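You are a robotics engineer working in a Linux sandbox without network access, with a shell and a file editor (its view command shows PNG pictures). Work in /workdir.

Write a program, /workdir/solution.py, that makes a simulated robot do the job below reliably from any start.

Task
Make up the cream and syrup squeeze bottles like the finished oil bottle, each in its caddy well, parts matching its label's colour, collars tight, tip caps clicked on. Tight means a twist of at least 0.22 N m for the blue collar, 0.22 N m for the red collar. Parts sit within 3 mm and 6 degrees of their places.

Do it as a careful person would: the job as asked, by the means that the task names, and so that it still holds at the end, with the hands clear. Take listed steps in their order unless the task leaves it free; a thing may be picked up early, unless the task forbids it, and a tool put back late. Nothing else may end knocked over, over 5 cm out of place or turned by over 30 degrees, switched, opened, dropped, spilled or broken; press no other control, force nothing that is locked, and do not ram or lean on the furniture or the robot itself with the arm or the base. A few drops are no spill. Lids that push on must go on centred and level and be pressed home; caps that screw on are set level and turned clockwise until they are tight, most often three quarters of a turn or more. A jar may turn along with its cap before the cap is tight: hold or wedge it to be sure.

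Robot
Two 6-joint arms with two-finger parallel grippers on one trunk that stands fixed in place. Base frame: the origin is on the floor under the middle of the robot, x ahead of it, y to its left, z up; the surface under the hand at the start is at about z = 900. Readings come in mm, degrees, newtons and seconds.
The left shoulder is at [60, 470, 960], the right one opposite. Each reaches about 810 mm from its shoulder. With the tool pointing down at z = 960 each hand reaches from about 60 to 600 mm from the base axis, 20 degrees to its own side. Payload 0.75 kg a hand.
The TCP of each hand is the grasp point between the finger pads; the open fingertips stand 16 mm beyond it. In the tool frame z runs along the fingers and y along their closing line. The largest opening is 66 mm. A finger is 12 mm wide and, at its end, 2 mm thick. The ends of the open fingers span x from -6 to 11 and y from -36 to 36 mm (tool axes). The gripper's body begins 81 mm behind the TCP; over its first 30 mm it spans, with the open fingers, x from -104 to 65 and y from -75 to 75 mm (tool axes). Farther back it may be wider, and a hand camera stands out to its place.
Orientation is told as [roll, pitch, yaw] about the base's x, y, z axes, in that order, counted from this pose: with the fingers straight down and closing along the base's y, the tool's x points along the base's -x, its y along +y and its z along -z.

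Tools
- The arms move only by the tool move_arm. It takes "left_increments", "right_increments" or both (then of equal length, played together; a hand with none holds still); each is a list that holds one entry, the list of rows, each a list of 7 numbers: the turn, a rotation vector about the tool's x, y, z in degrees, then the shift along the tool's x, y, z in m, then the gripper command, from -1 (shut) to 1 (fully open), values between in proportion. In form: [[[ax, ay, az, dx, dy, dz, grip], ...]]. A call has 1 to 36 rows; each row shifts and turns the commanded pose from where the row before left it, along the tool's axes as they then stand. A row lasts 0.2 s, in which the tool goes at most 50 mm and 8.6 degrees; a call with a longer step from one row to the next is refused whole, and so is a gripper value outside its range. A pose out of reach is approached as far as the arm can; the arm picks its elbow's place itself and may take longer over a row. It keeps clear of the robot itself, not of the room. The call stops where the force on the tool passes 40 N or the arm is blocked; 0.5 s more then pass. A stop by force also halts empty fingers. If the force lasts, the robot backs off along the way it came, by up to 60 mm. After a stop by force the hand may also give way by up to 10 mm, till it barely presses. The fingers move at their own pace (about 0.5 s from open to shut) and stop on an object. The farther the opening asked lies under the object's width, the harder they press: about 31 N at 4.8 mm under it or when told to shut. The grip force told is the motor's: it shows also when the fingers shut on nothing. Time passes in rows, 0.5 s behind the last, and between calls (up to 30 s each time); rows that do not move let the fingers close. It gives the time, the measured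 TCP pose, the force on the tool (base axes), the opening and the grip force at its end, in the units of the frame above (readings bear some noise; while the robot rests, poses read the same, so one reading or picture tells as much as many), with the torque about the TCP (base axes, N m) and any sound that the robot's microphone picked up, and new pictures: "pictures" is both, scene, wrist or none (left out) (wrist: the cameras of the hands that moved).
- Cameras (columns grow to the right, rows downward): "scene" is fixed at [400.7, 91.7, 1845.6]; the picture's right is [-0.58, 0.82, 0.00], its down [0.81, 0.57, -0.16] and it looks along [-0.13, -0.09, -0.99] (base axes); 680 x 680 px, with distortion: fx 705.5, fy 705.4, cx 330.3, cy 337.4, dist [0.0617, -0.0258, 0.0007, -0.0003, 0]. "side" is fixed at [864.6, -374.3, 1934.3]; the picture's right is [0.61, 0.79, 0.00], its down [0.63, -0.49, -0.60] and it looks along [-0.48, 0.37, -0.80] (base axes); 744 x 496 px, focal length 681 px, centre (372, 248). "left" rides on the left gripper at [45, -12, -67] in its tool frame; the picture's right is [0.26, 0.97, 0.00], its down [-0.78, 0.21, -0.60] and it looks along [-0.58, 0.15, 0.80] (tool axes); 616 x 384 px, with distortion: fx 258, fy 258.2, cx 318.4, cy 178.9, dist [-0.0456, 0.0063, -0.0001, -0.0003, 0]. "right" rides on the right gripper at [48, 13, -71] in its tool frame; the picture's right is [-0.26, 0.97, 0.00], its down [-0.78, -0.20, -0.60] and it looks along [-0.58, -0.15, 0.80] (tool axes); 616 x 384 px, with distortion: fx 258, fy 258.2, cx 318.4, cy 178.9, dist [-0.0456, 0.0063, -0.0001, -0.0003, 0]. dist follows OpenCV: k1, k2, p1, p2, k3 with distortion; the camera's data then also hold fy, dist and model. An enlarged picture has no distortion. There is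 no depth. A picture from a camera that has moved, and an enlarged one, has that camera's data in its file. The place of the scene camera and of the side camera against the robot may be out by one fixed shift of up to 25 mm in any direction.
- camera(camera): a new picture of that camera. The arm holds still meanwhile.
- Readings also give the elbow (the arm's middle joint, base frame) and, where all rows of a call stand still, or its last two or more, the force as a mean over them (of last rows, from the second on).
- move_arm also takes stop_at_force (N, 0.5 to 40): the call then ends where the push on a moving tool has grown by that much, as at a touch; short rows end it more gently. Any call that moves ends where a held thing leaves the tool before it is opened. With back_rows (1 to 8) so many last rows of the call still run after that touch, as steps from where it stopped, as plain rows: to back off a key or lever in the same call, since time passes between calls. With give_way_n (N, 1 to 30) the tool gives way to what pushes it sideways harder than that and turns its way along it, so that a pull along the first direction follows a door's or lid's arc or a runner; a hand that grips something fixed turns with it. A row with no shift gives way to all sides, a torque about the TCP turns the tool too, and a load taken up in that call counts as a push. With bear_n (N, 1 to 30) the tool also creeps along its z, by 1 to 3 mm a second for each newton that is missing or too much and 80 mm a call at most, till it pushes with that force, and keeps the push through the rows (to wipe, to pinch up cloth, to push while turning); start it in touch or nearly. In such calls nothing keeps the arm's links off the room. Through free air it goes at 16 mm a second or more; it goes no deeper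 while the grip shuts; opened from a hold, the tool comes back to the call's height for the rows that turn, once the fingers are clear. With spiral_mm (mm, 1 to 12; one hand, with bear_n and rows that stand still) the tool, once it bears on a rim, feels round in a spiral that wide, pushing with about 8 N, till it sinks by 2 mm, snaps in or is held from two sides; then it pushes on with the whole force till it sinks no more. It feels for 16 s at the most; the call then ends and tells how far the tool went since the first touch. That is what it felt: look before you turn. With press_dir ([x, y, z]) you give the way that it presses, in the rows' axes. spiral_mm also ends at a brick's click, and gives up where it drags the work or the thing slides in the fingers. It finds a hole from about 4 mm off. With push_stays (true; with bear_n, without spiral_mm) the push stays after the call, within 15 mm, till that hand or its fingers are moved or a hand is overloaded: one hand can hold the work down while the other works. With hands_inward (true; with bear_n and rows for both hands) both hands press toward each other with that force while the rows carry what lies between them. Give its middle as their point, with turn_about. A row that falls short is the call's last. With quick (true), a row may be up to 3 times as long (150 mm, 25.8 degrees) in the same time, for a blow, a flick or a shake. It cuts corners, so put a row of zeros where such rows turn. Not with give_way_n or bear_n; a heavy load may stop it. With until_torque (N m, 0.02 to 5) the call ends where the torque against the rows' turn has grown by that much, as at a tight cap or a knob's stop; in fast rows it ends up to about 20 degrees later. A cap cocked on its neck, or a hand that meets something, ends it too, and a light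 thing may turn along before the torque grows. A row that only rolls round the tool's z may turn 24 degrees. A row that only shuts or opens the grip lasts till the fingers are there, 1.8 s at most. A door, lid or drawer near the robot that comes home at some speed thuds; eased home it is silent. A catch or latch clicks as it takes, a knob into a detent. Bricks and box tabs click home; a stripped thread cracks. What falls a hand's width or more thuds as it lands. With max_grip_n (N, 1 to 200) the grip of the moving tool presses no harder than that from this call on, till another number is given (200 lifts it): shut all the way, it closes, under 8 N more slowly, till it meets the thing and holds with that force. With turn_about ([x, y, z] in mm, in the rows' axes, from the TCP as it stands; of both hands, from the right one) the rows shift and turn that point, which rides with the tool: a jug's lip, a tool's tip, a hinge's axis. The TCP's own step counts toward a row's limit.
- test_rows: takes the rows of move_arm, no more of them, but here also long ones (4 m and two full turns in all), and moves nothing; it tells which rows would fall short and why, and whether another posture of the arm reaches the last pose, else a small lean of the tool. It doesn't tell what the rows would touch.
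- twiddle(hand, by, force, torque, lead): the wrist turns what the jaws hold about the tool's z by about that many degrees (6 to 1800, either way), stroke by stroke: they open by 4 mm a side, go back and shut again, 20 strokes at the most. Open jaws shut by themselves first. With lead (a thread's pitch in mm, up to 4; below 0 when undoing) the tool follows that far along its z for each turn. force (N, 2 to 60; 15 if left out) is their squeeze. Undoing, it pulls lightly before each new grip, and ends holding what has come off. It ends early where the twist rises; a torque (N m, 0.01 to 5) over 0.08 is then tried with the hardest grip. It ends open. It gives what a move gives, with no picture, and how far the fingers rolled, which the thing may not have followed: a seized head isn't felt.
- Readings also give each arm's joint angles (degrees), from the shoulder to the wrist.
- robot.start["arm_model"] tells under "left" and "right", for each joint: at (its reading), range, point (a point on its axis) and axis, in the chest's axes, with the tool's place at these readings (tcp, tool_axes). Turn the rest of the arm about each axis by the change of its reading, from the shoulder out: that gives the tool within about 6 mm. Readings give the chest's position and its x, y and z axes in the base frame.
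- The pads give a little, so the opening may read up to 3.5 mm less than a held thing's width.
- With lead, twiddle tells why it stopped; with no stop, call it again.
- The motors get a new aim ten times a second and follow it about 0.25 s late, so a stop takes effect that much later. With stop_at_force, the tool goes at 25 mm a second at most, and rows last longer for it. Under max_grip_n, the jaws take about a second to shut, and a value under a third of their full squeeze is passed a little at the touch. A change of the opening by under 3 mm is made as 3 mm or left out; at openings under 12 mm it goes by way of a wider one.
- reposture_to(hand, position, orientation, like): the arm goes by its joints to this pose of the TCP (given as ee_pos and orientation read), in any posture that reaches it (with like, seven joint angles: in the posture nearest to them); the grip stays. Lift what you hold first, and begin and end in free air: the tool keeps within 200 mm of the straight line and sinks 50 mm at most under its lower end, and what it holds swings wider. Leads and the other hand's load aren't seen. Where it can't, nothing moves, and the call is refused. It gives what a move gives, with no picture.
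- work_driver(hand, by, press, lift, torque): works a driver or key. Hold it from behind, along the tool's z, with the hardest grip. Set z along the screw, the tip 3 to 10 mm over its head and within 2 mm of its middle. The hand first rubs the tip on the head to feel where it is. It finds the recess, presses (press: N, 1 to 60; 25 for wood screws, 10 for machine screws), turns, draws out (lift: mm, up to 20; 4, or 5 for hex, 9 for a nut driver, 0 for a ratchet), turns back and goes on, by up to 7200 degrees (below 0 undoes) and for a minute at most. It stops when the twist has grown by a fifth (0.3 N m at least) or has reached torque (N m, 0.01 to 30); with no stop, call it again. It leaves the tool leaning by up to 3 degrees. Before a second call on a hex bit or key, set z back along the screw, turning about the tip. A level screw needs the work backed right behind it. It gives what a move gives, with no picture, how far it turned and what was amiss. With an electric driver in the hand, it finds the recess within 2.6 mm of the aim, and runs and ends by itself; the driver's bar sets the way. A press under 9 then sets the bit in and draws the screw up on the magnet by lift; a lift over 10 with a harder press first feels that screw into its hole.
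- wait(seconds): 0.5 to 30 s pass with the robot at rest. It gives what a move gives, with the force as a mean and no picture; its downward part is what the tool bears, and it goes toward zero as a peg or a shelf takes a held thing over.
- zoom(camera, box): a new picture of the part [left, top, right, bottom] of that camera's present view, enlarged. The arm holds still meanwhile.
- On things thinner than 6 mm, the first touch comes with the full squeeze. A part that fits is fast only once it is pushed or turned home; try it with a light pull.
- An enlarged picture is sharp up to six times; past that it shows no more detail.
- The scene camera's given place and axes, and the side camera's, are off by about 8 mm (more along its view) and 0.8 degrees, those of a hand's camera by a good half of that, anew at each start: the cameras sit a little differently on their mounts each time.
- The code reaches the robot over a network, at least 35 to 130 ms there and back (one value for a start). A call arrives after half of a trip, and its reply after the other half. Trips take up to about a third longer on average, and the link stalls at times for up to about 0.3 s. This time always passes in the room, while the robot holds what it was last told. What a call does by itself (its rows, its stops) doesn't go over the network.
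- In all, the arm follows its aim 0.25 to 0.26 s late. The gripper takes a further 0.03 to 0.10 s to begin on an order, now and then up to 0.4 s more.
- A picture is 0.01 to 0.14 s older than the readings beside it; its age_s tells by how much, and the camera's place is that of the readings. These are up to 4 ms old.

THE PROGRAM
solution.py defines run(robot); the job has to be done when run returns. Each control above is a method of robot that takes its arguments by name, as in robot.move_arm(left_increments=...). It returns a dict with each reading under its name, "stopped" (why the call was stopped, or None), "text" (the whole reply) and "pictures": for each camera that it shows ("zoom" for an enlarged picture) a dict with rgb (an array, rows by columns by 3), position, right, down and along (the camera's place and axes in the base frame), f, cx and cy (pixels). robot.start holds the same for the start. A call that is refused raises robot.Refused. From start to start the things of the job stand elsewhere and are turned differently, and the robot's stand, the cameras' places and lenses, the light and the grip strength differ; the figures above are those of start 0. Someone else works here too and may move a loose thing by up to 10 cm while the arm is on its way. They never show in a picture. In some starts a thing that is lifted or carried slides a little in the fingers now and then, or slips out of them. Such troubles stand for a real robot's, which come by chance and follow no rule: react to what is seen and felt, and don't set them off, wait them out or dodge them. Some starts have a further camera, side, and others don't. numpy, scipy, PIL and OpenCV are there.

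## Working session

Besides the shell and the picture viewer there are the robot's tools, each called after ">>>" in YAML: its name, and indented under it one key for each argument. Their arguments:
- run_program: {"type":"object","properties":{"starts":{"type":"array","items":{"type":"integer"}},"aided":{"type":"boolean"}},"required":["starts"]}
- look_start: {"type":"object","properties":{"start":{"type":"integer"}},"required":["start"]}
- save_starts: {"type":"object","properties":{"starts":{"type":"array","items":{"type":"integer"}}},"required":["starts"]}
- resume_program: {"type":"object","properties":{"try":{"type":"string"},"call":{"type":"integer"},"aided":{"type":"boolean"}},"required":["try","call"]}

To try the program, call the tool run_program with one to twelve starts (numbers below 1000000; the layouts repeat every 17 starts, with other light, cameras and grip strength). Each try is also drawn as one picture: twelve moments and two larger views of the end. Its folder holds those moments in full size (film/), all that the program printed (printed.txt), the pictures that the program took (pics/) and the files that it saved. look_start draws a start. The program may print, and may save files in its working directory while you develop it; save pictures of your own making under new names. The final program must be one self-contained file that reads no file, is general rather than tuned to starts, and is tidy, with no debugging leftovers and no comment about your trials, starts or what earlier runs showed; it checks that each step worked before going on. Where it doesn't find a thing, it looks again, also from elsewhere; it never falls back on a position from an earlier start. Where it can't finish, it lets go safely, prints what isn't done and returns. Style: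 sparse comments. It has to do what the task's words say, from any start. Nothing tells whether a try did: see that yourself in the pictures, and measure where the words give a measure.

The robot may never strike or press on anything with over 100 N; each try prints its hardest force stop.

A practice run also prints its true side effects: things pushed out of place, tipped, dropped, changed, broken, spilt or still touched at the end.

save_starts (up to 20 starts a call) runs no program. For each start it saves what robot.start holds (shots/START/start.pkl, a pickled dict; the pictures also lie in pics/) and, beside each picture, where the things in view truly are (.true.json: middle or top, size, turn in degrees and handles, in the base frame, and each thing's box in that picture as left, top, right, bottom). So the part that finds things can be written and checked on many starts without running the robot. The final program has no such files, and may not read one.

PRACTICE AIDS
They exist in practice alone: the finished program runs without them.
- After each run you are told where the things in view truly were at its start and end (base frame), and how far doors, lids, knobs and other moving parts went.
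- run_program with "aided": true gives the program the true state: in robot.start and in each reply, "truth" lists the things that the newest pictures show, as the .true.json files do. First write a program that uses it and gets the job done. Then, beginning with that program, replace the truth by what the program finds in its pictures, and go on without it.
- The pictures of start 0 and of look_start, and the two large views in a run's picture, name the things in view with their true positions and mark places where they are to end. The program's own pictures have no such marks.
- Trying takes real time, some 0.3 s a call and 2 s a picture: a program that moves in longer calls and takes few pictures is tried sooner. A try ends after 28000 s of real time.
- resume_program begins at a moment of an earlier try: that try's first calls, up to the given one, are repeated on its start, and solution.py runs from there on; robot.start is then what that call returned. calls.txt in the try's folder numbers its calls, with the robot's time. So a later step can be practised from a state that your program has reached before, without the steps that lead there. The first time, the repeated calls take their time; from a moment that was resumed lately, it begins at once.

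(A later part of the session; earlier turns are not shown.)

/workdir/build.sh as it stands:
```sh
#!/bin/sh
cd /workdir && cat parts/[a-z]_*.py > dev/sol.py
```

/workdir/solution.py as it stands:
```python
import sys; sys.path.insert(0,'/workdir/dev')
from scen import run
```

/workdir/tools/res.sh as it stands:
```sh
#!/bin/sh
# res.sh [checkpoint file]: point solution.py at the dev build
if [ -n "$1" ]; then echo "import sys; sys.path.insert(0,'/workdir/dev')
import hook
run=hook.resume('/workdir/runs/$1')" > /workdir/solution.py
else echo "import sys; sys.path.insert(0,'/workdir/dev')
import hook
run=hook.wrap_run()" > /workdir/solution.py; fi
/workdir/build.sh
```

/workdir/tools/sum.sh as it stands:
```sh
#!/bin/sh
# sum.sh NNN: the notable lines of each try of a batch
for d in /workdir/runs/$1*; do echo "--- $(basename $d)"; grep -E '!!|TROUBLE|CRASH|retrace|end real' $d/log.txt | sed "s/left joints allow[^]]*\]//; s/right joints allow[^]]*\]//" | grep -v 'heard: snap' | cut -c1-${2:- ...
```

```bash
cd /workdir; cat parts/f_plan.py parts/g_job.py
```

```text
# ---------------------------------------------------------------- planning

PARTS = ('bottle', 'nozzle', 'collar', 'cap')
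# The height of the seat in the part below and, over that, where the part is clear, enters its fit and may be let go.
FIT = {kind: SimpleNamespace(seat=seat, clear=clear, entry=entry, drop=drop) for kind, seat, clear, entry, drop in [
    ('bottle', 8.0, 28, 28, 7), ('nozzle', 115.2, 9, 9, 3.5), ('collar', 118.9, 46, 10, 3), ('cap', 36.6, 13, 13, 5)]}
COLLAR_TIGHT, PITCH = 112.9, 3.0
PAD = np.array([1.5, 0, 10.5])
TILTS = np.array([21, 28, 35, 42, 49, 56, 63.0])
NO_WAY = 1000.0


def make_grip(height, width, yaw=None, cost=0, gap=23, pad=PAD, tilts=TILTS, turns=np.arange(-84, 85, 12.0)):
    """A way to hold a thing; tilts count from its axis, yaw from the sides of a square one, turns from the arm."""
    return SimpleNamespace(height=height, width=width, opening=min(width + gap, 66), yaw=yaw, cost=cost, pad=pad,
                           tilts=tilts, turns=turns if yaw is None else np.array([-90.0, 0, 90]))


GRIPS = {'nozzle': [make_grip(22, 15)], 'collar': [make_grip(11.5, 37.3)], 'cap': [make_grip(12.5, 13.8)],
         'bottle': [make_grip(78.5, 46.6, 0)] + [make_grip(118, 27.6, yaw, 30) for yaw in range(0, 90, 15)]}
ANY_WAY = dict(tilts=np.arange(-178, 180, 8.0), turns=np.arange(-160, 161, 20.0))
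RIGHTING = {'nozzle': [make_grip(22, 15, **ANY_WAY)], 'cap': [make_grip(11, 13.8, **ANY_WAY)],
            'bottle': [make_grip(60, 46.6, 0, **ANY_WAY)]}
STROKE = make_grip(11.5, 37.3, gap=15)
PRESS = make_grip(17.8, 0, gap=0, pad=np.array([7.5, 0, 16]))


def seat_of(name, blue_end):
    """The thing in which a part belongs, and its pose there."""
    colour, kind = name.split()
    if kind == 'bottle':
        return 'caddy', shift(WELL_X * (blue_end if colour == 'blue' else -blue_end), 0, FIT[kind].seat)
    return colour + (' nozzle' if kind == 'cap' else ' bottle'), shift(z=FIT[kind].seat)


def obstacles_of(poses, but=None):
    return [prism for name, pose in poses.items() if name != but for prism in prisms(kind_of(name), pose)]


def grip_places(grip, pose, headings, tilts):
    """Places at which the pads hold a thing, at the headings nearest to these that suit its sides."""
    if lies(pose):
        headings = headings + wrap(bearing(pose[:3, 2]) - headings, 180)
        tilts = wrap(tilts - pitch(pose, headings))
    elif grip.yaw is not None:
        headings = headings + wrap(bearing(pose[:3, 0]) + grip.yaw - headings, 90)
    places = np.stack(np.broadcast_arrays(0.0, 0.0, 0.0, headings, tilts), -1)
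    places[..., :3] = carry(pose, np.array([0, 0, grip.height])) - hand_pose(places)[..., :3, :3] @ grip.pad
    return places


def strain(side, places, moves, opening, obstacles):
    """How awkward each place is, with its (up, back) displacements; NO_WAY where it can't be done."""
    stations = np.array([raised(places, *move).reshape(-1, 5) for move in moves])
    spare = ease(side, stations).min(0)
    room, balls = np.zeros(len(spare)), hand_balls(side, opening)
    near = [prism for prism in obstacles if norm(prism[:2] - stations[0, 0, :2]) < 330]
    if (spare > 0).any():
        room[spare > 0] = np.min([clearance(side, row[spare > 0], balls, near) for row in stations], 0)
    cost = np.maximum(16 - room, 0) ** 2 / 12 + np.maximum(14 - spare, 0) ** 2 / 30
    return np.where(room > 3, cost, NO_WAY).reshape(places.shape[:-1])


WAY_IN = [(0, 0), (0, 22), (0, 45)]


def best_headings(side, grip, pose, lift, obstacles):
    """For each tilt, the cost and heading of the best grip on a thing that is lifted from or lowered to pose."""
    radial = bearing(pose[:3, 3] - shoulder(side))
    places = grip_places(grip, pose, radial + (np.array([-90, 90]) if lies(pose) else grip.turns), grip.tilts[:, None])
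    cost = strain(side, places, WAY_IN + [(lift, 0)], grip.opening, obstacles)
    cost += ((places[..., 3] - radial) / 45) ** 2 + ((abs(places[..., 4]) - 34) / 14) ** 2
    return cost.min(1), places[0, cost.argmin(1), 3]


def plan_transfer(kind, source, target, obstacles, grips=None):
    """The arm, grip, tilt and headings with which a thing is best taken from source to target."""
    best = SimpleNamespace(cost=np.inf)
    for grip, side in itertools.product(grips or (RIGHTING if lies(source) else GRIPS)[kind], SIGN):
        if grip.cost < best.cost:
            take, take_heading = best_headings(side, grip, source, 25, obstacles)
            put, put_heading = best_headings(side, grip, target, FIT[kind].clear + 14, obstacles)
            k = np.argmin(take + put)
            plan = SimpleNamespace(cost=take[k] + put[k] + grip.cost, side=side, grip=grip, tilt=grip.tilts[k],
                                   take=take_heading[k], put=put_heading[k], spot=None)
            best = min(best, plan, key=lambda plan: plan.cost)
    return best


def room_for(kind, pose, obstacles):
    return distances(carry(pose, np.linspace((0, 0, 0), (0, 0, SHAPES[kind].height), 4)), obstacles).min()


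def free_poses(kind, spots, obstacles, fallen):
    """Poses at the spots that are still free, square to the nearer arm; for a fallen thing also lying ones."""
    poses = [on_table(*spot, bearing(spot - shoulder('left' if spot[1] > 0 else 'right')[:2])) @ rest
             for spot in spots for rest in [np.eye(4)] + (fallen_poses(kind, 90) if fallen else [])]
    return [pose for pose in poses if room_for(kind, pose, obstacles) > 42]


def plan_relay(kind, source, target, obstacles, later, spots):
    """A transfer to the spot from which the target is best reached among the later obstacles."""
    best = SimpleNamespace(cost=NO_WAY)
    for pose in free_poses(kind, spots, obstacles, lies(source)):
        if best.cost > 25:
            plan = plan_transfer(kind, source, pose, obstacles)
            if plan.cost + 15 < best.cost:
                plan.cost, plan.spot = plan.cost + 15 + plan_transfer(kind, pose, target, later).cost, pose
                best = min(best, plan, key=lambda plan: plan.cost)
    return best


def plan_move(kind, source, target, obstacles, spots):
    """A transfer to the target or, where two are easier than one, to a spot on the counter."""
    best = plan_transfer(kind, source, target, obstacles)
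    if best.cost > 35:
        best = min(best, plan_relay(kind, source, target, obstacles, obstacles, spots), key=lambda plan: plan.cost)
    return best


def plan_strokes(pose, obstacles):
    """The arm, tilt and headings, from first to last, for the longest easy strokes on a collar."""
    best = SimpleNamespace(cost=NO_WAY)
    for side in SIGN:
        headings = bearing(pose[:3, 3] - shoulder(side)) + np.arange(90, -91, -10.0)
        places = grip_places(STROKE, pose, headings, TILTS[:, None])
        cost = strain(side, places, [(0, 0), (COLLAR_TIGHT - FIT['collar'].seat, 0)], STROKE.opening, obstacles)
        way_in = strain(side, places, WAY_IN, STROKE.opening, obstacles)
        for k, (i, j) in itertools.product(range(len(TILTS)), itertools.combinations(range(len(headings)), 2)):
            total = (cost[k, i:j + 1].max() + way_in[k, i:j + 1].min() + 70 / (j - i) + ((TILTS[k] - 34) / 14) ** 2
                     + abs(i + j - 18) / 8)
            if 2 <= j - i <= 10 and total < best.cost:
                best = SimpleNamespace(cost=total, side=side, tilt=TILTS[k], first=headings[i], last=headings[j],
                                       entry=headings[i + way_in[k, i:j + 1].argmin()])
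    return best


def plan_job(poses, blue_end, spots):
    """The easiest order of the parts, those that it would shut in, and the poses of all things at the end."""
    plans = []
    for first, second in (COLOURS, COLOURS[::-1]):
        for position in (4, 1):
            order = [f'{first} {kind}' for kind in PARTS] + [f'{second} {kind}' for kind in PARTS[1:]]
            order.insert(position, second + ' bottle')
            total, blocked, later = 0, [], dict(poses)
            for name in order:
                parent, seat = seat_of(name, blue_end)
                kind, obstacles = kind_of(name), obstacles_of(later, name)
                later[name] = later[parent] @ seat
                cost = plan_move(kind, poses[name], later[name], obstacles, spots[:6]).cost
                if cost > 60 and kind != 'bottle':
                    blocked.append(name)
                    cost = 60
                total += cost + (plan_strokes(later[name], obstacles).cost if kind == 'collar' else 0)
            plans.append((total, order, blocked, later))
    return min(plans, key=lambda plan: plan[0])[1:]


# ---------------------------------------------------------------- hands

PARK = (230, 450, 1160, 0, 10)
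STATIONS = [(210, 270, 1160, -20, 30), (260, 90, 1135, 5, 30), (420, 340, 1160, -80, 25)]


def mirrored(side, place):
    """A place of the left hand, for either hand."""
    return np.array(place, float) * [1, -SIGN[side], 1, -SIGN[side], 1]


def in_seat(offset, height, tilt):
    return norm(offset[:2, 3]) < 5 and offset[2, 3] < height and lean(offset) < tilt


class Hands:
    """Moves the arms, one at a time, among the things that the eyes keep track of."""

    def __init__(self, robot):
        self.model = Model()
        self.arms = {side: Arm(robot, self.model, side) for side in SIGN}
        self.eyes = Eyes(robot, self.model, self.arms)

    def poses(self):
        model, held = self.model, self.eyes.held()
        return {name: model.pose(name) for name in THINGS if name in model.things and name not in held}

    def obstacles(self, but=None):
        return obstacles_of(self.poses(), but)

    def balls(self, arm):
        balls = hand_balls(arm.side, arm.opening)
        if arm.held:
            points = carry(self.model.local(arm.held), self.model.things[arm.held][0].rings[:, ::4].reshape(-1, 3))
            balls = np.r_[balls, np.pad(points, ((0, 0), (0, 1)))]
        return balls

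    def roomy(self, arm, place, room=12):
        return ease(arm.side, place) > 2 and clearance(arm.side, place[None], self.balls(arm), self.obstacles()) > room

    def travel(self, arm, goal):
        def way(start, end):
            return route(arm.side, start, end, self.balls(arm), self.obstacles())

        park = mirrored(arm.side, PARK)
        corners = way(arm.place, goal)
        legs = [corners] if corners else [way(arm.place, park), way(park, goal)]
        if not all(legs):
            raise Trouble('there is no free way for the arm')
        arm.follow(paced(arm.side, between(sum(legs, []), 18 if arm.held else 25))[1:], brisk=True)

    def park(self, *but):
        for side, arm in self.arms.items():
            if side not in but and norm(arm.place - mirrored(side, PARK)) > 1:
                self.travel(arm, mirrored(side, PARK))

    def use(self, side):
        self.park(side)
        return self.arms[side]

    def look_from(self, side, place, *watched):
        self.travel(self.use(side), place)
        return self.eyes.look(side, *watched)

    def look_at(self, point, facing, *watched):
        """Looks at a surface with whichever hand's camera can show it best; gives the things seen."""
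        merit, place, side = max(((*vantage(side, arm.mount, point, facing, self.obstacles()), side)
                                  for side, arm in self.arms.items()), key=lambda choice: choice[0])
        return self.look_from(side, place, *watched) if merit else set()

    def look(self, arm, name, *watched):
        """Looks with the arm's camera and makes sure that the named thing shows and that nothing is missing."""
        seen = self.eyes.look(arm.side, name, *watched)
        self.eyes.search_from_afar()
        for missing in {name} - seen - {None} | self.eyes.sought:
            raise Trouble(f'the {missing} does not show where it should')
        return seen

    def reach(self, arm, name, grip, place):
        """Brings the fingers to a thing, looking on the way; place() tells where they belong."""
        planned, arm.pivot = place(), grip.pad

        def check():
            if (norm(place() - planned) > 12
                    or strain(arm.side, place(), WAY_IN, grip.opening, self.obstacles(name)) >= NO_WAY):
                raise Trouble(f'the way to the {name} has changed')

        if clearance(arm.side, arm.place[None], hand_balls(arm.side, grip.opening), self.obstacles()) > 8:
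            arm.set_grip(grip.opening)
        for back in (120, 85):
            if self.roomy(arm, raised(place(), back=back)) and norm(place() - arm.place) > 60:
                self.travel(arm, raised(place(), back=back))
                self.look(arm, None)
                break
        for _ in range(3):
            check()
            self.travel(arm, raised(place(), back=45))
            arm.set_grip(grip.opening)
            self.model.loosen(name, (0, 0, 0, 0.5, 0.5, 0))
            self.look(arm, name)
            if norm(raised(place(), back=45) - arm.place) < 8:
                break
        check()
        for back in (20, 8):
            arm.move(raised(place(), back=back))
        arm.settle(place())

    def take(self, arm, name, plan):
        model, grip = self.model, plan.grip
        self.reach(arm, name, grip, lambda: grip_places(grip, model.pose(name), plan.take, plan.tilt))
        arm.set_grip(0)
        if abs(arm.opening - grip.width) > 2.5:
            self.eyes.sought.add(name)
            raise Trouble(f'the fingers did not close on the {name}')
        local = inv(arm.pose()) @ model.pose(name)
        local[1, 3] -= carry(local, np.array([0, 0, grip.height]))[1]
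        model.add_thing(name, arm.side + ' tool', local, (2, 2, 2 * (grip.yaw is not None), 1.5, 1.5, 1.5))
        arm.held, arm.hold = name, grip
        arm.move(raised(arm.place, 25), 6)
        self.watch_held(arm, 0)

    def aim(self, arm, pose, heading):
        """The place near this heading at which the held thing has this pose."""
        local = self.model.local(arm.held)
        place = np.array([0, 0, 0, heading, wrap(arm.grip_tilt() - pitch(pose, heading))])
        if kind_of(arm.held) == 'bottle' and not lies(pose):
            place[3] += wrap(bearing(pose[:3, 0]) - bearing((hand_pose(place) @ local)[:3, 0]), 90)
        place[:3] = pose[:3, 3] - (hand_pose(place) @ local)[:3, 3]
        return place

    def allow_slide(self, arm, slide):
        """The held thing may have slid by about so many mm or degrees."""
        self.model.loosen(arm.held, slide * np.array([1, 1, kind_of(arm.held) == 'bottle', 0.7, 0.7, 0.7]))
        arm.pivot = self.model.local(arm.held)[:3, 3]

    def jostle(self, name):
        """Work on a part may have rocked its bottle in the well, or nudged the caddy."""
        self.model.loosen('caddy', (0, 0, 0.3, 0.3, 0.3, 0))
        if kind_of(name) != 'bottle':
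            self.model.loosen(name.split()[0] + ' bottle', (0.7, 0.7, 0.7, 0.3, 0.3, 0))

    def watch_held(self, arm, slide, *watched):
        self.allow_slide(arm, slide)
        seen = self.look(arm, arm.held, *watched)
        if abs(carry(inv(self.model.local(arm.held)), PAD)[2] - arm.hold.height) > 15:
            raise Trouble(f'the {arm.held} has slid in the fingers')
        return seen

    def lower(self, arm, heading, parent, seat):
        """Carries the held part to its seat and lowers it in."""
        model, name = self.model, arm.held
        fit, base = FIT[kind_of(name)], parent.replace('nozzle', 'bottle')

        def over(height):
            return self.aim(arm, model.pose(parent) @ seat @ shift(z=height), heading)

        def offset():
            return inv(model.pose(parent) @ seat) @ model.pose(name)

        for back, aside in ((110, 0), (90, 70), (90, -70), (80, 0), (50, 0), (50, 70), (50, -70)):
            place = over(fit.clear + 20)
            place[:2] -= (hand_pose(place)[:2, :3] @ [0, aside, back])
            if self.roomy(arm, place, 10):
                self.travel(arm, place)
                if base in self.watch_held(arm, 2, base):
                    break
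        for _ in range(3):
            places = np.array([over(0), over(fit.clear + 15)])
            room = clearance(arm.side, places, hand_balls(arm.side, arm.hold.opening), self.obstacles())
            if ease(arm.side, places).min() < -2 or room.min() < -2:
                break
            self.travel(arm, places[1])
            self.watch_held(arm, 1, base)
            for height in sorted({fit.clear + 9, fit.entry + 9}, reverse=True):
                arm.move(over(height), 6)
            self.watch_held(arm, 0.3)
            for height in (5, 2, -6):
                arm.move(over(fit.entry + height), 4, touching=height < 0)
            if offset()[2, 3] < fit.entry - 1.5:
                for height in np.linspace(fit.entry - 6, -2, 2 + fit.entry // 12)[1:]:
                    arm.move(over(height), 4, touching=True)
            self.jostle(name)
            self.watch_held(arm, 1.5)
            self.jostle(name)
            if in_seat(offset(), fit.drop, 10):
                return
            arm.move(raised(arm.place, over(fit.clear + 15)[2] - arm.place[2]), 6)
        raise Trouble(f'the {name} does not go into its seat')

    def release(self, arm, grip):
        arm.set_grip(grip.opening)
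        arm.held, arm.pivot = None, PAD
        arm.move(raised(arm.place, 2, 10))
        arm.move(raised(arm.place, 3, 35))

    def insert(self, arm, heading, parent, seat):
        name = arm.held
        self.lower(arm, heading, parent, seat)
        self.model.add_thing(name, parent, seat, (1.5, 1.5, 1.5 * (kind_of(name) == 'bottle'), 0.8, 0.8, 1.5))
        self.release(arm, arm.hold)
        self.look(arm, name)

    def set_down(self, arm, heading, spot):
        """Puts the held thing on the counter."""
        name = arm.held
        self.travel(arm, self.aim(arm, shift(z=30) @ spot, heading))
        self.allow_slide(arm, 2)
        self.eyes.look(arm.side, name)
        if room_for(kind_of(name), spot, self.obstacles()) < 30:
            raise Trouble(f'the spot for the {name} is no longer free')
        for height in (14, 6, -3):
            arm.move(self.aim(arm, shift(z=height) @ spot, heading), 4, touching=height < 0)
        self.model.add_thing(name, None, spot, (0, 0, 3, 3, 3, 0))
        self.release(arm, arm.hold)
        self.look(arm, name)

    def tighten(self, name):
        """Screws a collar down in strokes until the twist, over that of an empty stroke, has risen well."""
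        model, plan = self.model, plan_strokes(self.model.pose(name), self.obstacles(name))
        if plan.cost >= NO_WAY:
            raise Trouble(f'there is no room to turn the {name}')
        arm = self.use(plan.side)

        def place(heading):
            return grip_places(STROKE, model.pose(name), heading, plan.tilt)

        def swing(heading, sink=0.0, learn=False):
            angles = np.linspace(arm.place[3], heading, int(abs(heading - arm.place[3]) / 7.5) + 2)[1:]
            arm.follow([raised(place(angle), -sink) for angle in angles], learn=learn)
            return arm.torque[2]

        def wind(heading):
            swing(heading, learn=True)
            self.jostle(name)
            model.loosen(name, (0.5, 0.5, 0, 0.2, 0.2, 0.3))
            self.look(arm, name)
            arm.settle(place(heading))

        def stroke():
            arm.set_grip(0)
            twists, tight = [0], False
            while arm.place[3] > plan.last + 1 and not tight:
                near = model.local(name)[2, 3] < COLLAR_TIGHT + 0.6 or twists[-1] > 0.15
                step = min(5 if near else 25, arm.place[3] - plan.last)
                model.nominal[name] = model.nominal[name] @ shift(z=-PITCH * step / 360)
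                twists.append(swing(arm.place[3] - step, 1) - np.interp(-arm.place[3], -marks, idle))
                tight = twists[-1] > 0.4 or min(twists[-5:]) > 0.17
            if tight:
                swing(arm.place[3] + 5)
                model.loosen('caddy', (0, 0, 1, 0.7, 0.7, 0))
            arm.set_grip(STROKE.opening)
            return tight

        self.reach(arm, name, STROKE, lambda: place(plan.entry))
        wind(plan.first)
        marks = np.linspace(plan.first - 8, plan.last, 7)
        idle = [swing(heading) for heading in marks]
        for _ in range(int(1500 / (plan.first - plan.last))):
            wind(plan.first)
            tight = stroke()
            if tight:
                break
        wind(plan.entry)
        self.release(arm, STROKE)
        if not tight or model.local(name)[2, 3] > COLLAR_TIGHT + 1.5:
            raise Trouble(f'the {name} does not screw down')

    def click(self, name):
        """Presses a seated cap with the shut fingertips until it snaps on."""
        model, above = self.model, self.model.pose(name) @ shift(z=9)
        plan = plan_transfer('cap', above, above, self.obstacles(name), [PRESS])
        if plan.cost >= NO_WAY:
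            raise Trouble(f'there is no room to press the {name}')
        arm = self.use(plan.side)

        def place(height):
            return raised(grip_places(PRESS, model.pose(name), plan.take, plan.tilt), height)

        self.reach(arm, name, PRESS, lambda: place(9))
        for height in (5, 2, -1):
            arm.move(place(height), touching=height < 0)
        for angle in np.arange(1, 7.1, 0.6):
            arm.bear_down(angle)
            if arm.snapped or arm.force[2] > 30 or norm(arm.miss()) > 4.5:
                break
        firm = norm(arm.miss()) <= 4.5
        arm.move(place(10), 5)
        self.release(arm, PRESS)
        self.jostle(name)
        model.loosen(name, (1, 1, 0, 0.3, 0.3, 1))
        self.look(arm, name)
        if not (arm.snapped or firm and model.local(name)[2, 3] < FIT['cap'].seat + 1.1):
            raise Trouble(f'the {name} did not click')
```

```bash
cd /workdir; cat parts/h_job.py; tools/sum.sh 022 170
```

```text
# ---------------------------------------------------------------- the job

class Job(Hands):
    def __init__(self, robot):
        super().__init__(robot)
        self.robot, self.spots, self.order, self.done, self.lost = robot, [], [], set(), set()

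    def calibrate(self, side):
        """Finds an arm's errors, whatever was believed of them, from how the things and its fingers show."""
        arm, pictures = self.use(side), []
        self.travel(arm, mirrored(side, STATIONS[0]))
        arm.set_grip(66)
        self.model.add_arm(side, arm.mount)
        for station in STATIONS:
            self.look_from(side, mirrored(side, station))
            pictures.append(self.eyes.view.picture)
        if not self.eyes.find_fingers(side, pictures):
            raise Trouble(f'the {side} fingers do not show where they should')

    def survey(self):
        """Finds the things, calibrates the arms on them and reads which well is whose."""
        eyes, model, views = self.eyes, self.model, {}
        self.park()
        for camera in eyes.fixed:
            eyes.look(camera)
            views[camera] = eyes.view
        for side in SIGN:
            self.calibrate(side)
        self.find('caddy')
        eyes.register(views['scene'], self.poses())
        front = min(pose[0, 3] for pose in self.poses().values()) + 10
        self.spots = bare_spots(views['scene'], model.pose('scene'), front)
        for k, end in enumerate((-1, 1) * 4):
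            if abs(eyes.vote()) < (0.8 if k < 2 else 0.3):
                face = min((-1, 1), key=lambda face: eyes.labels.get((face, end), (RANDOM.uniform(0, 0.05),))[0])
                caddy = model.pose('caddy')
                self.look_at(carry(caddy, label_points(face, end).mean(0)), face * caddy[:3, 1])
        if abs(eyes.vote()) < 0.3:
            raise Trouble('the labels of the wells are not to be seen')
        eyes.blue_end = int(np.sign(eyes.vote()))

    def find(self, *needed):
        """Looks for the missing things from afar, at their last places and all over the counter."""
        eyes, model = self.eyes, self.model
        eyes.sought |= self.lost.intersection(needed)
        self.lost -= eyes.sought
        if eyes.sought:
            self.park()
            eyes.look('scene', *[name for name in self.poses() if model.parent[name] in (None, 'caddy')])
            eyes.search_from_afar()
        for k in range(12):
            if eyes.sought:
                name = RANDOM.choice(sorted(eyes.sought))
                point = RANDOM.uniform((280, -380, TABLE), (560, 380, TABLE))
                if name in model.things and k % 3 < 2:
                    point = carry(model.pose(name), model.things[name][0].middle) + RANDOM.normal(0, 5 * k, 3)
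                self.look_at(point, np.r_[RANDOM.normal(0, 0.6, 2), 1])
        self.lost, eyes.sought = self.lost | eyes.sought, set()
        for name in self.lost.intersection(needed):
            raise Trouble(f'the {name} is not to be seen')

    def seat(self, name):
        return seat_of(name, self.eyes.blue_end)

    def seated(self, name):
        parent, seat = self.seat(name)
        return self.model.parent[name] == parent and in_seat(inv(seat) @ self.model.local(name), 3, 6)

    def note_drop(self, arm):
        """Expects a thing that has left the fingers in its seat, if it was over that, or else on the counter."""
        model, name, arm.held = self.model, arm.held, None
        (parent, seat), pose = self.seat(name), model.pose(name)
        if norm((model.pose(parent) @ seat - pose)[:2, 3]) > 8:
            parent, seat = None, on_table(*pose[:2, 3], bearing(pose[:3, 0]))
        model.add_thing(name, parent, seat, (0, 0, 0, 1, 1, 0))
        self.eyes.sought.add(name)

    def put_away(self, arm):
        """Draws the held thing clear and puts it on a free spot of the counter."""
        for _ in range(4):
            if not self.roomy(arm, arm.place, 8) and ease(arm.side, raised(arm.place, 15)) > 0:
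                arm.move(raised(arm.place, 15), 5)
        self.eyes.search_from_afar()
        k, choices = np.argmin(abs(arm.hold.tilts - arm.grip_tilt())), []
        for pose in free_poses(kind_of(arm.held), self.spots, self.obstacles(), arm.hold.tilts is not TILTS):
            costs, headings = best_headings(arm.side, arm.hold, pose, 30, self.obstacles())
            detour = norm(pose[:3, 3] - arm.place[:3]) / 30 + RANDOM.uniform(0, 4)
            choices.append((costs[k] + detour, headings[k], pose))
        if not choices or min(choices)[0] >= NO_WAY:
            raise Trouble(f'there is no spot for the {arm.held}')
        self.set_down(arm, *min(choices)[1:])

    def free_hands(self):
        for arm in self.arms.values():
            if arm.held:
                arm.read(self.robot.wait(seconds=2))
                if arm.opening < 4:
                    self.note_drop(arm)
                else:
                    self.put_away(arm)
            if arm.grip == -1:
                arm.set_grip(arm.opening + 16)

    def attempt(self, step, *arguments, tries=5):
        """Does a step, and anew after each trouble once the hands are free; tells whether it was done."""
        for failures in range(tries):
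            try:
                self.free_hands()
                if failures == 3:
                    for side in SIGN:
                        self.calibrate(side)
                step(*arguments)
                return True
            except (Trouble, self.robot.Refused) as trouble:
                print(f'Trouble: {trouble}.')
        return False

    def transfer(self, name, plan):
        """Takes a part to its seat or to the plan's spot."""
        if plan.cost >= NO_WAY:
            raise Trouble(f'no hand can move the {name}')
        arm = self.use(plan.side)
        self.take(arm, name, plan)
        if plan.spot is None:
            self.insert(arm, plan.put, *self.seat(name))
        else:
            self.set_down(arm, plan.put, plan.spot)

    def move_aside(self, name, later):
        """Moves a part to where it can be reached once the things stand as in later."""
        self.find(name)
        self.transfer(name, plan_relay(kind_of(name), self.model.pose(name), later[name], self.obstacles(name),
                                       obstacles_of(later, name), self.spots))

    def fit(self, name):
        model, kind, (parent, seat) = self.model, kind_of(name), self.seat(name)
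        self.find(name, parent)
        for arm in self.arms.values():
            arm.snapped = False
        for _ in range(4):
            if not self.seated(name):
                self.transfer(name, plan_move(kind, model.pose(name), model.pose(parent) @ seat, self.obstacles(name),
                                              self.spots))
        if not self.seated(name):
            raise Trouble(f'the {name} does not sit right')
        if kind == 'collar':
            self.tighten(name)
        elif kind == 'cap' and not any(arm.snapped for arm in self.arms.values()):
            self.click(name)
        self.done.add(name)

    def prepare(self):
        self.order = [f'{colour} {kind}' for colour in COLOURS for kind in PARTS]
        if self.lost.isdisjoint(self.order):
            self.order, blocked, later = plan_job(self.poses(), self.eyes.blue_end, self.spots)
            for name in blocked:
                self.attempt(self.move_aside, name, later, tries=3)

    def assemble(self):
        for name in self.order * 2:
            colour, kind = name.split()
            self.done = {part for part in self.done if self.model.parent[part]}
            if name not in self.done and all(f'{colour} {below}' in self.done for below in PARTS[:PARTS.index(kind)]):
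                self.attempt(self.fit, name)

    def inspect(self):
        """Looks once more at the bottles and strikes off the parts that are not in their places."""
        self.look_at(self.model.pose('caddy')[:3, 3] + [0, 0, 110], np.array([-1.0, 0, 0.5]),
                     *self.done.intersection(colour + ' cap' for colour in COLOURS))
        self.done = set(filter(self.seated, self.done - self.eyes.sought))

    def work(self):
        if self.attempt(self.survey, tries=2):
            self.prepare()
            self.assemble()
            self.attempt(self.inspect, tries=2)
        self.attempt(self.park)
        undone = [name for name in THINGS if kind_of(name) in PARTS and name not in self.done]
        print('Not done: ' + ', '.join(undone) + '.' if undone else 'Both bottles are made up.')


def run(robot):
    Job(robot).work()
--- 022_start240
[315 639s]   pic89 retrace right blue cap True 0.80
[330 668s]   pic95 retrace right blue cap False 0.58
[336 675s]   pic98 retrace right blue cap True 0.79
[355 698s] TROUBLE the blue cap does not go into its seat
[358 708s]   pic106 retrace right blue cap True 0.66
[379 751s]   pic112 retrace left blue cap True 0.85
[381 757s]   pic114 retrace left blue cap True 0.85
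[397 778s] TROUBLE the blue cap does not go into its seat
[445 846s] TROUBLE the blue cap does not go into its seat
[456 871s] end real 842s cpu 160s pics 130
snaps 0 plans bbo:rc22a bbo:l35c1 bno:r70c19 bco:l35c0 bca:r49c3 bca:l35c0 bca:l35c0 
--- 022_start241
[54 131s]   pic31 retrace left red bottle False 0.22
[267 478s]   pic76 retrace right red collar True 0.79
[294 551s]   pic85 retrace left red cap True 1.00
[329 624s]   pic95 retrace right red cap False 0.52
[333 632s]   pic98 retrace right red cap False 0.56
[339 639s]   pic100 retrace right red cap False 0.30
[342 644s]   pic102 retrace right red cap False 0.43
[344 648s]   pic104 retrace right red cap False 0.40
[350 655s]   pic106 retrace right red cap False 0.43
[353 660s]   pic108 retrace right red cap False 0.42
[355 664s]   pic110 retrace right red cap False 0.38
[361 671s]   pic112 retrace right red cap False 0.53
[362 675s] TROUBLE the red cap does not go into its seat
[374 698s]   pic116 retrace right red cap True 0.87
[384 716s]   pic120 retrace right red cap False 0.50
[386 721s]   pic122 retrace right green oil True 0.69
[386 721s]   pic123 retrace right red cap True 0.67
[388 724s]   pic125 retrace right red cap False 0.58
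[392 729s]   pic127 retrace right red cap False 0.55
[401 740s]   pic131 retrace right red cap False 0.54
[410 750s]   pic135 retrace right red cap False 0.56
[411 753s] TROUBLE the red cap does not go into its seat
[433 793s]   pic142 retrace right red cap False 0.53
[441 804s]   pic146 retrace right red cap False 0.46
[444 809s]   pic148 retrace right red cap False 0.57
[450 816s]   pic151 retrace right red cap False 0.52
[455 822s]   pic154 retrace right red cap False 0.50
[459 827s]   pic156 retrace right red cap False 0.39
[460 831s] TROUBLE the red cap does not go into its seat
[471 857s] end real 885s cpu 189s pics 133
snaps 0 plans rbo:l62c10 rno:rc19 rco:r42c1 rca:l35c16a rca:r35c1 rca:r42c2 rca:r42c2 
--- 022_start245
[264 450s]   pic70 retrace right red collar True 0.94
[326 553s] TROUBLE the red cap does not go into its seat
[346 586s]   pic94 retrace right red cap True 0.92
[379 627s] TROUBLE the red cap does not go into its seat
[426 692s] TROUBLE the red cap does not go into its seat
[437 718s] end real 751s cpu 132s pics 120
snaps 0 plans rbo:r46c9 rno:r70c18 rco:r42c3 rca:r42c2 rca:r42c1 rca:r42c1 
--- 022_start247
[102 225s] TROUBLE the arm fell short
[306 570s]   pic80 retrace right red cap False 0.49
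[308 576s]   pic82 retrace right red cap True 0.64
[310 579s]   pic84 retrace right red cap False 0.57
[314 584s]   pic86 retrace right red cap False 0.51
[317 590s]   pic88 retrace right red cap False 0.40
[319 593s]   pic90 retrace right red cap False 0.54
[325 601s]   pic92 retrace right red cap False 0.55
[328 607s]   pic94 retrace right red cap False 0.40
[330 611s]   pic96 retrace right red cap False 0.58
[336 619s]   pic98 retrace right red cap True 0.64
[337 623s] TROUBLE the red cap does not go into its seat
[359 663s]   pic105 retrace right red cap True 0.62
[359 663s] TROUBLE the red cap does not go into its seat
[362 673s]   pic107 retrace right red cap True 0.79
[379 701s]   pic112 retrace right red cap True 0.69
[379 701s] TROUBLE the red cap does not go into its seat
[382 711s]   pic114 retrace right red cap True 0.74
[390 729s] end real 754s cpu 149s pics 102
snaps 0 plans rbo:r62c6 rno:r35c9 rco:r42c0 rca:r42c1 rca:r42c1 rca:r42c1 
--- 022_start250
[114 256s]   pic46 retrace right blue bottle False 0.59
[116 265s]   pic48 retrace right blue bottle True 0.84
[353 686s] end real 655s cpu 116s pics 92
snaps 1 plans bbo:l46c10 bno:l70c20 bco:l42c2 bca:l62c13 
--- 022_start254
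[88 192s]   pic39 retrace right blue nozzle False 0.12
[90 192s] TROUBLE the way to the blue nozzle has changed
[280 531s]   pic83 retrace right blue cap True 1.00
[319 617s]   pic95 retrace left blue cap True 0.83
[348 655s] TROUBLE the blue cap does not go into its seat
[395 724s] TROUBLE the blue cap does not go into its seat
[442 794s] TROUBLE the blue cap does not go into its seat
[453 821s] end real 852s cpu 158s pics 132
snaps 0 plans bbo:r54c18 bno:l28c8 bco:l35c0 bca:r35c17a bca:l35c0 bca:l28c0 bca:l28c0 
```

```bash
cd /workdir; for s in 240 245 254; do echo "=== $s"; grep -E 'topple|cap|== |TROUBLE' runs/022_start$s/log.txt | grep -v 'pic[0-9]* \(left\|right\|scene\|side\)' | cut -c1-210 | awk '/topple .* cap/{f=1} f' | head -24; done; grep -A3 -E 'topple' runs/022_start245/log.txt | grep -E 'topple| in ' | cut -c1-200
```

```text
=== 240
[301 600s] topple blue cap [ 402.02 -300.31  928.47   76.75  -30.  ]
[309 622s]   pic83 confirm scene blue cap [ 404.68 -286.43  900.  ] False 0.53
[310 622s]   pic84 confirm scene blue cap [ 404.37 -294.75  907.4 ] False 0.17
[312 622s]   pic86 confirm scene blue cap [ 404.68 -286.43  900.  ] False 0.54
[313 622s]   pic87 confirm scene blue cap [ 404.37 -294.75  907.4 ] False 0.19
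[315 639s]   pic89 retrace right blue cap True 0.80
[315 639s]     blue cap in None local [ 404.48 -287.08  900.  ] lean 0.0 | at [ 404.48 -287.08  900.  ] lean 0.0 | true [413.0, -284.0] z900.0 yaw 74 tilt 180
[315 639s] == transfer blue cap {'cost': 3.6, 'side': 'right', 'grip': 12.5, 'tilt': 49.0, 'take': 4.0, 'put': 55.0, 'spot': None} (checkpoint 315) real 593s cpu 110s pics 89
[320 650s]     blue cap in None local [ 405.07 -287.55  900.  ] lean 0.0 | at [ 405.07 -287.55  900.  ] lean 0.0 | true [413.0, -284.0] z900.0 yaw 74 tilt 180
[326 657s]     blue cap in right tool local [10.71 -0.39 18.83] lean 131.1 | at [ 404.83 -288.24  924.63] lean 0.2 | true [412.0, -285.0] z925.0 yaw 74 tilt 180
[328 664s]     blue cap in right tool local [10.81 -0.37 17.93] lean 133.7 | at [ 386.4    -8.02 1094.37] lean 2.9 | true [394.0, -7.0] z1094.0 yaw 125 tilt 180
[330 668s]   pic95 retrace right blue cap False 0.58
[330 668s]     blue cap in right tool local [10.81 -0.37 17.93] lean 133.7 | at [ 431.59   60.95 1089.22] lean 1.3 | true [439.0, 62.0] z1088.0 yaw 125 tilt 177
[332 671s]     blue cap in right tool local [10.71 -1.01 18.97] lean 131.7 | at [ 432.95   63.1  1084.78] lean 2.8 | true [439.0, 64.0] z1085.0 yaw 126 tilt 177
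[336 675s]   pic98 retrace right blue cap True 0.79
[336 675s]     blue cap in right tool local [ 8.29 -1.51 23.23] lean 136.5 | at [ 435.1    64.29 1071.76] lean 7.2 | true [438.0, 61.0] z1073.0 yaw 125 tilt 179
[339 680s]     blue cap in right tool local [ 7.95 -1.68 23.62] lean 136.5 | at [ 430.54   61.39 1086.4 ] lean 5.1 | true [434.0, 59.0] z1088.0 yaw 126 tilt 174
[341 682s]     blue cap in right tool local [ 7.98 -1.79 23.62] lean 136.3 | at [ 433.05   60.58 1081.31] lean 5.4 | true [436.0, 58.0] z1082.0 yaw 125 tilt 173
[345 686s]     blue cap in right tool local [ 8.03 -1.37 23.54] lean 136.9 | at [ 430.7    60.92 1071.91] lean 4.3 | true [434.0, 59.0] z1073.0 yaw 125 tilt 175
[348 690s]     blue cap in right tool local [ 7.86 -1.63 23.77] lean 136.8 | at [ 432.22   60.08 1087.14] lean 5.1 | true [436.0, 58.0] z1088.0 yaw 125 tilt 174
[350 692s]     blue cap in right tool local [ 7.69 -1.65 24.07] lean 137.1 | at [ 433.14   61.64 1082.78] lean 4.9 | true [436.0, 59.0] z1084.0 yaw 125 tilt 174
[354 696s]     blue cap in right tool local [ 7.77 -1.61 24.02] lean 137.5 | at [ 430.86   60.41 1071.74] lean 4.4 | true [434.0, 58.0] z1073.0 yaw 125 tilt 174
[355 698s] TROUBLE the blue cap does not go into its seat
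[358 708s]   pic106 retrace right blue cap True 0.66
=== 245
[278 473s] topple red cap [ 394.82 -188.81  926.51  145.22  -37.  ]
[285 494s]   pic75 confirm scene red cap [ 380.71 -181.1   900.  ] True 0.78
[285 494s]     red cap in None local [ 380.8  -180.52  900.  ] lean 0.0 | at [ 380.8  -180.52  900.  ] lean 0.0 | true [379.0, -181.0] z900.0 yaw -52 tilt 180
[285 494s] == transfer red cap {'cost': 2.4, 'side': 'right', 'grip': 12.5, 'tilt': 42.0, 'take': 90.1, 'put': 48.8, 'spot': None} (checkpoint 285) real 503s cpu 87s pics 77
[290 508s]     red cap in None local [ 380.83 -178.44  900.  ] lean 0.0 | at [ 380.83 -178.44  900.  ] lean 0.0 | true [379.0, -181.0] z900.0 yaw -52 tilt 180
[297 516s]     red cap in right tool local [10.23 -0.47 18.07] lean 139.8 | at [ 381.23 -178.71  922.89] lean 1.9 | true [379.0, -182.0] z923.0 yaw -52 tilt 180
[299 522s]     red cap in right tool local [11.09  0.04 16.94] lean 138.4 | at [ 419.83  -60.73 1095.25] lean 3.3 | true [418.0, -63.0] z1094.0 yaw -93 tilt 177
[301 526s]     red cap in right tool local [11.09  0.09 16.99] lean 138.1 | at [ 465.28   -4.82 1087.98] lean 2.7 | true [464.0, -7.0] z1087.0 yaw -93 tilt 179
[303 528s]     red cap in right tool local [11.08  0.11 16.99] lean 138.1 | at [ 467.7    -4.14 1083.43] lean 2.7 | true [466.0, -7.0] z1083.0 yaw -93 tilt 179
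[307 532s]     red cap in right tool local [10.74 -0.7  17.64] lean 138.6 | at [ 467.69   -6.4  1072.85] lean 1.4 | true [465.0, -9.0] z1073.0 yaw -94 tilt 180
[310 535s]     red cap in right tool local [10.54 -0.8  17.91] lean 139.4 | at [ 466.97   -6.05 1085.75] lean 0.6 | true [464.0, -9.0] z1086.0 yaw -94 tilt 178
[312 537s]     red cap in right tool local [10.3  -0.79 18.23] lean 140.3 | at [ 467.39   -4.49 1084.71] lean 1.7 | true [465.0, -7.0] z1085.0 yaw -93 tilt 178
[316 541s]     red cap in right tool local [10.2  -0.61 18.32] lean 141.6 | at [ 467.63   -4.69 1072.76] lean 2.1 | true [465.0, -8.0] z1073.0 yaw -94 tilt 178
[319 545s]     red cap in right tool local [10.02 -0.63 18.56] lean 141.8 | at [ 467.74   -4.94 1085.69] lean 1.1 | true [465.0, -8.0] z1085.0 yaw -93 tilt 174
[321 547s]     red cap in right tool local [ 9.92 -0.64 18.73] lean 142.2 | at [ 467.14   -5.69 1085.82] lean 1.0 | true [464.0, -9.0] z1086.0 yaw -93 tilt 176
[325 551s]     red cap in right tool local [ 9.78 -0.72 18.95] lean 142.7 | at [ 466.43   -5.78 1072.54] lean 1.1 | true [463.0, -9.0] z1073.0 yaw -93 tilt 175
[326 553s] TROUBLE the red cap does not go into its seat
[336 571s]     red cap in None local [ 484.04 -158.8   900.  ] lean 0.0 | at [ 484.04 -158.8   900.  ] lean 0.0 | true [478.0, -162.0] z900.0 yaw -118 tilt 180
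[336 571s] == transfer red cap {'cost': 1.7, 'side': 'right', 'grip': 12.5, 'tilt': 42.0, 'take': 12.3, 'put': 48.6, 'spot': None} (checkpoint 336) real 589s cpu 103s pics 92
[338 574s]     red cap in None local [ 483.96 -159.27  900.  ] lean 0.0 | at [ 483.96 -159.27  900.  ] lean 0.0 | true [478.0, -162.0] z900.0 yaw -118 tilt 180
[344 581s]     red cap in right tool local [ 8.11 -0.99 21.47] lean 140.6 | at [ 486.44 -159.62  923.33] lean 3.0 | true [478.0, -162.0] z925.0 yaw -118 tilt 180
[346 586s]   pic94 retrace right red cap True 0.92
[346 586s]     red cap in right tool local [ 6.29 -2.29 24.8 ] lean 144.3 | at [ 428.15  -56.86 1091.64] lean 6.4 | true [418.0, -62.0] z1093.0 yaw -82 tilt 177
[348 592s]     red cap in right tool local [ 6.37 -2.19 24.71] lean 144.0 | at [ 468.73   -5.13 1087.25] lean 5.1 | true [460.0, -10.0] z1089.0 yaw -81 tilt 173
=== 254
[262 482s] topple blue cap [ 353.33 -320.4   927.95  -65.97  -30.  ]
[270 505s]   pic74 confirm scene blue cap [ 360.55 -332.06  900.  ] False 0.44
[271 505s]   pic75 confirm scene blue cap [ 352.61 -333.57  907.4 ] False 0.47
[273 505s]   pic77 confirm scene blue cap [ 360.55 -332.06  900.  ] False 0.63
[274 505s]   pic78 confirm scene blue cap [ 352.61 -333.57  907.4 ] False 0.57
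[276 505s]   pic80 confirm side blue cap [ 356.27 -328.36  900.  ] False 0.59
[277 505s]   pic81 confirm side blue cap [ 353.78 -338.2   907.4 ] False 0.58
[280 531s]   pic83 retrace right blue cap True 1.00
[280 531s]     blue cap in None local [ 356.93 -326.54  900.  ] lean 0.0 | at [ 356.93 -326.54  900.  ] lean 0.0 | true [362.0, -329.0] z900.0 yaw -153 tilt 180
[280 531s] == transfer blue cap {'cost': 17.7, 'side': 'right', 'grip': 12.5, 'tilt': 35.0, 'take': 1.8, 'put': -4.9, 'spot': array([ 308., -114.])} (checkpoint 280) real 540s cpu 101s pics 84
[286 549s]     blue cap in None local [ 357.5  -326.63  900.  ] lean 0.0 | at [ 357.5  -326.63  900.  ] lean 0.0 | true [362.0, -329.0] z900.0 yaw -153 tilt 180
[292 556s]     blue cap in right tool local [ 8.01 -0.52 19.6 ] lean 146.4 | at [ 355.87 -326.79  921.93] lean 0.6 | true [361.0, -329.0] z922.0 yaw -153 tilt 179
[301 574s]     blue cap in None local [ 308.44 -113.36  900.  ] lean 0.0 | at [ 308.44 -113.36  900.  ] lean 0.0 | true [314.0, -116.0] z900.0 yaw -160 tilt 180
[301 574s] == transfer blue cap {'cost': 0.6, 'side': 'left', 'grip': 12.5, 'tilt': 35.0, 'take': -66.9, 'put': -45.0, 'spot': None} (checkpoint 301) real 581s cpu 107s pics 89
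[307 597s]     blue cap in None local [ 307.79 -114.37  900.  ] lean 0.0 | at [ 307.79 -114.37  900.  ] lean 0.0 | true [314.0, -116.0] z900.0 yaw -160 tilt 180
[313 604s]     blue cap in left tool local [ 9.09  0.38 21.69] lean 146.5 | at [ 307.93 -114.29  922.84] lean 1.5 | true [314.0, -115.0] z923.0 yaw -160 tilt 180
[315 611s]     blue cap in left tool local [ 9.04 -0.   21.76] lean 146.0 | at [ 386.51  143.09 1094.02] lean 1.6 | true [392.0, 142.0] z1094.0 yaw -138 tilt 178
[317 615s]     blue cap in left tool local [ 9.34  0.27 21.36] lean 146.9 | at [ 430.25  101.02 1087.59] lean 2.4 | true [435.0, 99.0] z1088.0 yaw -138 tilt 179
[319 617s]   pic95 retrace left blue cap True 0.83
[319 617s]     blue cap in left tool local [ 8.33  0.76 25.09] lean 143.1 | at [ 432.3    98.97 1080.82] lean 5.7 | true [435.0, 99.0] z1083.0 yaw -138 tilt 178
[325 625s]     blue cap in left tool local [ 7.39  0.92 26.46] lean 144.3 | at [ 429.96   99.46 1070.03] lean 3.5 | true [431.0, 101.0] z1072.0 yaw -138 tilt 177
[328 629s]     blue cap in left tool local [ 7.36  0.85 26.47] lean 146.7 | at [ 427.55  101.25 1086.69] lean 2.5 | true [430.0, 102.0] z1090.0 yaw -138 tilt 180
[330 631s]     blue cap in left tool local [ 7.48  0.9  26.3 ] lean 147.3 | at [ 427.73  101.5  1082.63] lean 1.6 | true [430.0, 102.0] z1086.0 yaw -138 tilt 178
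[336 638s]     blue cap in left tool local [ 6.95  0.95 26.89] lean 148.0 | at [ 429.27   98.87 1069.74] lean 2.4 | true [431.0, 100.0] z1073.0 yaw -138 tilt 178
[42 87s] topple red bottle [ 291.83 -283.43  982.54  -33.92   80.  ]
[101 195s] topple red nozzle [303.88 -96.92 937.34 138.36 -22.  ]
[278 473s] topple red cap [ 394.82 -188.81  926.51  145.22  -37.  ]
```

```bash
cd /workdir; for d in runs/022_*; do echo "== $d"; awk '/topple/{print; w=1} w&&/ in None/{print; w=0}' $d/log.txt | cut -c1-220; done
```

```text
== runs/022_start240
[52 139s] topple blue bottle [ 298.77 -147.01 1008.74 -136.09    4.  ]
[62 174s]     blue bottle in None local [314.79  44.06 923.57] lean 90.0 | at [314.79  44.06 923.57] lean 90.0 | true [278.0, 0.0] z900.0 yaw 153 tilt 90
[125 306s] topple blue nozzle [ 334.74 -304.79  938.84  113.    -15.  ]
[132 326s]     blue nozzle in None local [ 330.94 -301.39  916.6 ] lean 107.0 | at [ 330.94 -301.39  916.6 ] lean 107.0 | true [329.0, -279.0] z884.0 yaw -134 tilt 107
[301 600s] topple blue cap [ 402.02 -300.31  928.47   76.75  -30.  ]
[315 639s]     blue cap in None local [ 404.48 -287.08  900.  ] lean 0.0 | at [ 404.48 -287.08  900.  ] lean 0.0 | true [413.0, -284.0] z900.0 yaw 74 tilt 180
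== runs/022_start241
[40 99s] topple red bottle [330.85 286.55 989.68 -21.23  11.  ]
[55 131s]     red bottle in None local [305.46 339.55 923.57] lean 90.0 | at [305.46 339.55 923.57] lean 90.0 | true [361.0, 322.0] z900.0 yaw -54 tilt 90
[108 218s] topple red nozzle [ 500.39 -290.38  939.08  139.82  -15.  ]
[115 238s]     red nozzle in None local [ 493.08 -278.72  916.6 ] lean 107.0 | at [ 493.08 -278.72  916.6 ] lean 107.0 | true [474.0, -261.0] z884.0 yaw 59 tilt 107
[283 513s] topple red cap [455.69 261.52 930.5   89.26 -30.  ]
[294 551s]     red cap in None local [460.65 264.01 900.  ] lean 0.0 | at [460.65 264.01 900.  ] lean 0.0 | true [461.0, 268.0] z900.0 yaw 97 tilt 180
== runs/022_start245
[42 87s] topple red bottle [ 291.83 -283.43  982.54  -33.92   80.  ]
[51 115s]     red bottle in None local [ 298.65 -355.89  923.57] lean 90.0 | at [ 298.65 -355.89  923.57] lean 90.0 | true [246.0, -321.0] z900.0 yaw 155 tilt 90
[101 195s] topple red nozzle [303.88 -96.92 937.34 138.36 -22.  ]
[109 216s]     red nozzle in None local [302.31 -90.22 916.6 ] lean 107.0 | at [302.31 -90.22 916.6 ] lean 107.0 | true [283.0, -76.0] z883.0 yaw 36 tilt 107
[278 473s] topple red cap [ 394.82 -188.81  926.51  145.22  -37.  ]
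[285 494s]     red cap in None local [ 380.8  -180.52  900.  ] lean 0.0 | at [ 380.8  -180.52  900.  ] lean 0.0 | true [379.0, -181.0] z900.0 yaw -52 tilt 180
== runs/022_start247
[40 94s] topple red bottle [ 307.09 -195.96  986.02   36.62  -10.  ]
[47 113s]     red bottle in None local [ 265.2  -232.85  923.57] lean 90.0 | at [ 265.2  -232.85  923.57] lean 90.0 | true [312.0, -195.0] z900.0 yaw -51 tilt 90
[100 208s] topple red nozzle [ 391.61 -153.97  949.14   24.42   99.  ]
[112 245s]     red nozzle in None local [ 320.19 -162.83  900.  ] lean 0.0 | at [ 320.19 -162.83  900.  ] lean 0.0 | true [320.0, -164.0] z900.0 yaw -50 tilt 0
[284 517s] topple red cap [ 497.79 -153.02  927.02  135.7   -30.  ]
[293 544s]     red cap in None local [ 483.73 -138.07  900.  ] lean 0.0 | at [ 483.73 -138.07  900.  ] lean 0.0 | true [483.0, -139.0] z900.0 yaw -119 tilt 180
== runs/022_start250
[41 104s] topple blue bottle [348.   306.4  980.71  33.32  80.  ]
[50 132s]     blue bottle in None local [384.69 353.64 923.57] lean 90.0 | at [384.69 353.64 923.57] lean 90.0 | true [327.0, 324.0] z900.0 yaw -57 tilt 90
[101 219s] topple blue nozzle [ 379.4   267.68  941.3  -136.54  -22.  ]
[116 265s]     blue nozzle in None local [386.6  261.14 916.6 ] lean 107.0 | at [386.6  261.14 916.6 ] lean 107.0 | true [364.0, 248.0] z883.0 yaw -56 tilt 107
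[293 564s] topple blue cap [376.3  115.5  927.33  20.75 -30.  ]
[301 588s]     blue cap in None local [421.9  121.65 907.4 ] lean 90.0 | at [421.9  121.65 907.4 ] lean 90.0 | true [409.0, 124.0] z897.0 yaw 99 tilt 88
== runs/022_start254
[43 97s] topple blue bottle [ 331.55 -340.37  980.72   77.62   80.  ]
[55 132s]     blue bottle in None local [ 342.39 -285.16  923.57] lean 90.0 | at [ 342.39 -285.16  923.57] lean 90.0 | true [335.0, -346.0] z900.0 yaw 171 tilt 90
[262 482s] topple blue cap [ 353.33 -320.4   927.95  -65.97  -30.  ]
[280 531s]     blue cap in None local [ 356.93 -326.54  900.  ] lean 0.0 | at [ 356.93 -326.54  900.  ] lean 0.0 | true [362.0, -329.0] z900.0 yaw -153 tilt 180
```

```bash
cd /workdir; mkdir -p bak/v5; cp parts/* bak/v5/; tools/res.sh; cat solution.py
```

```text
import sys; sys.path.insert(0,'/workdir/dev')
import hook
run=hook.wrap_run()
```

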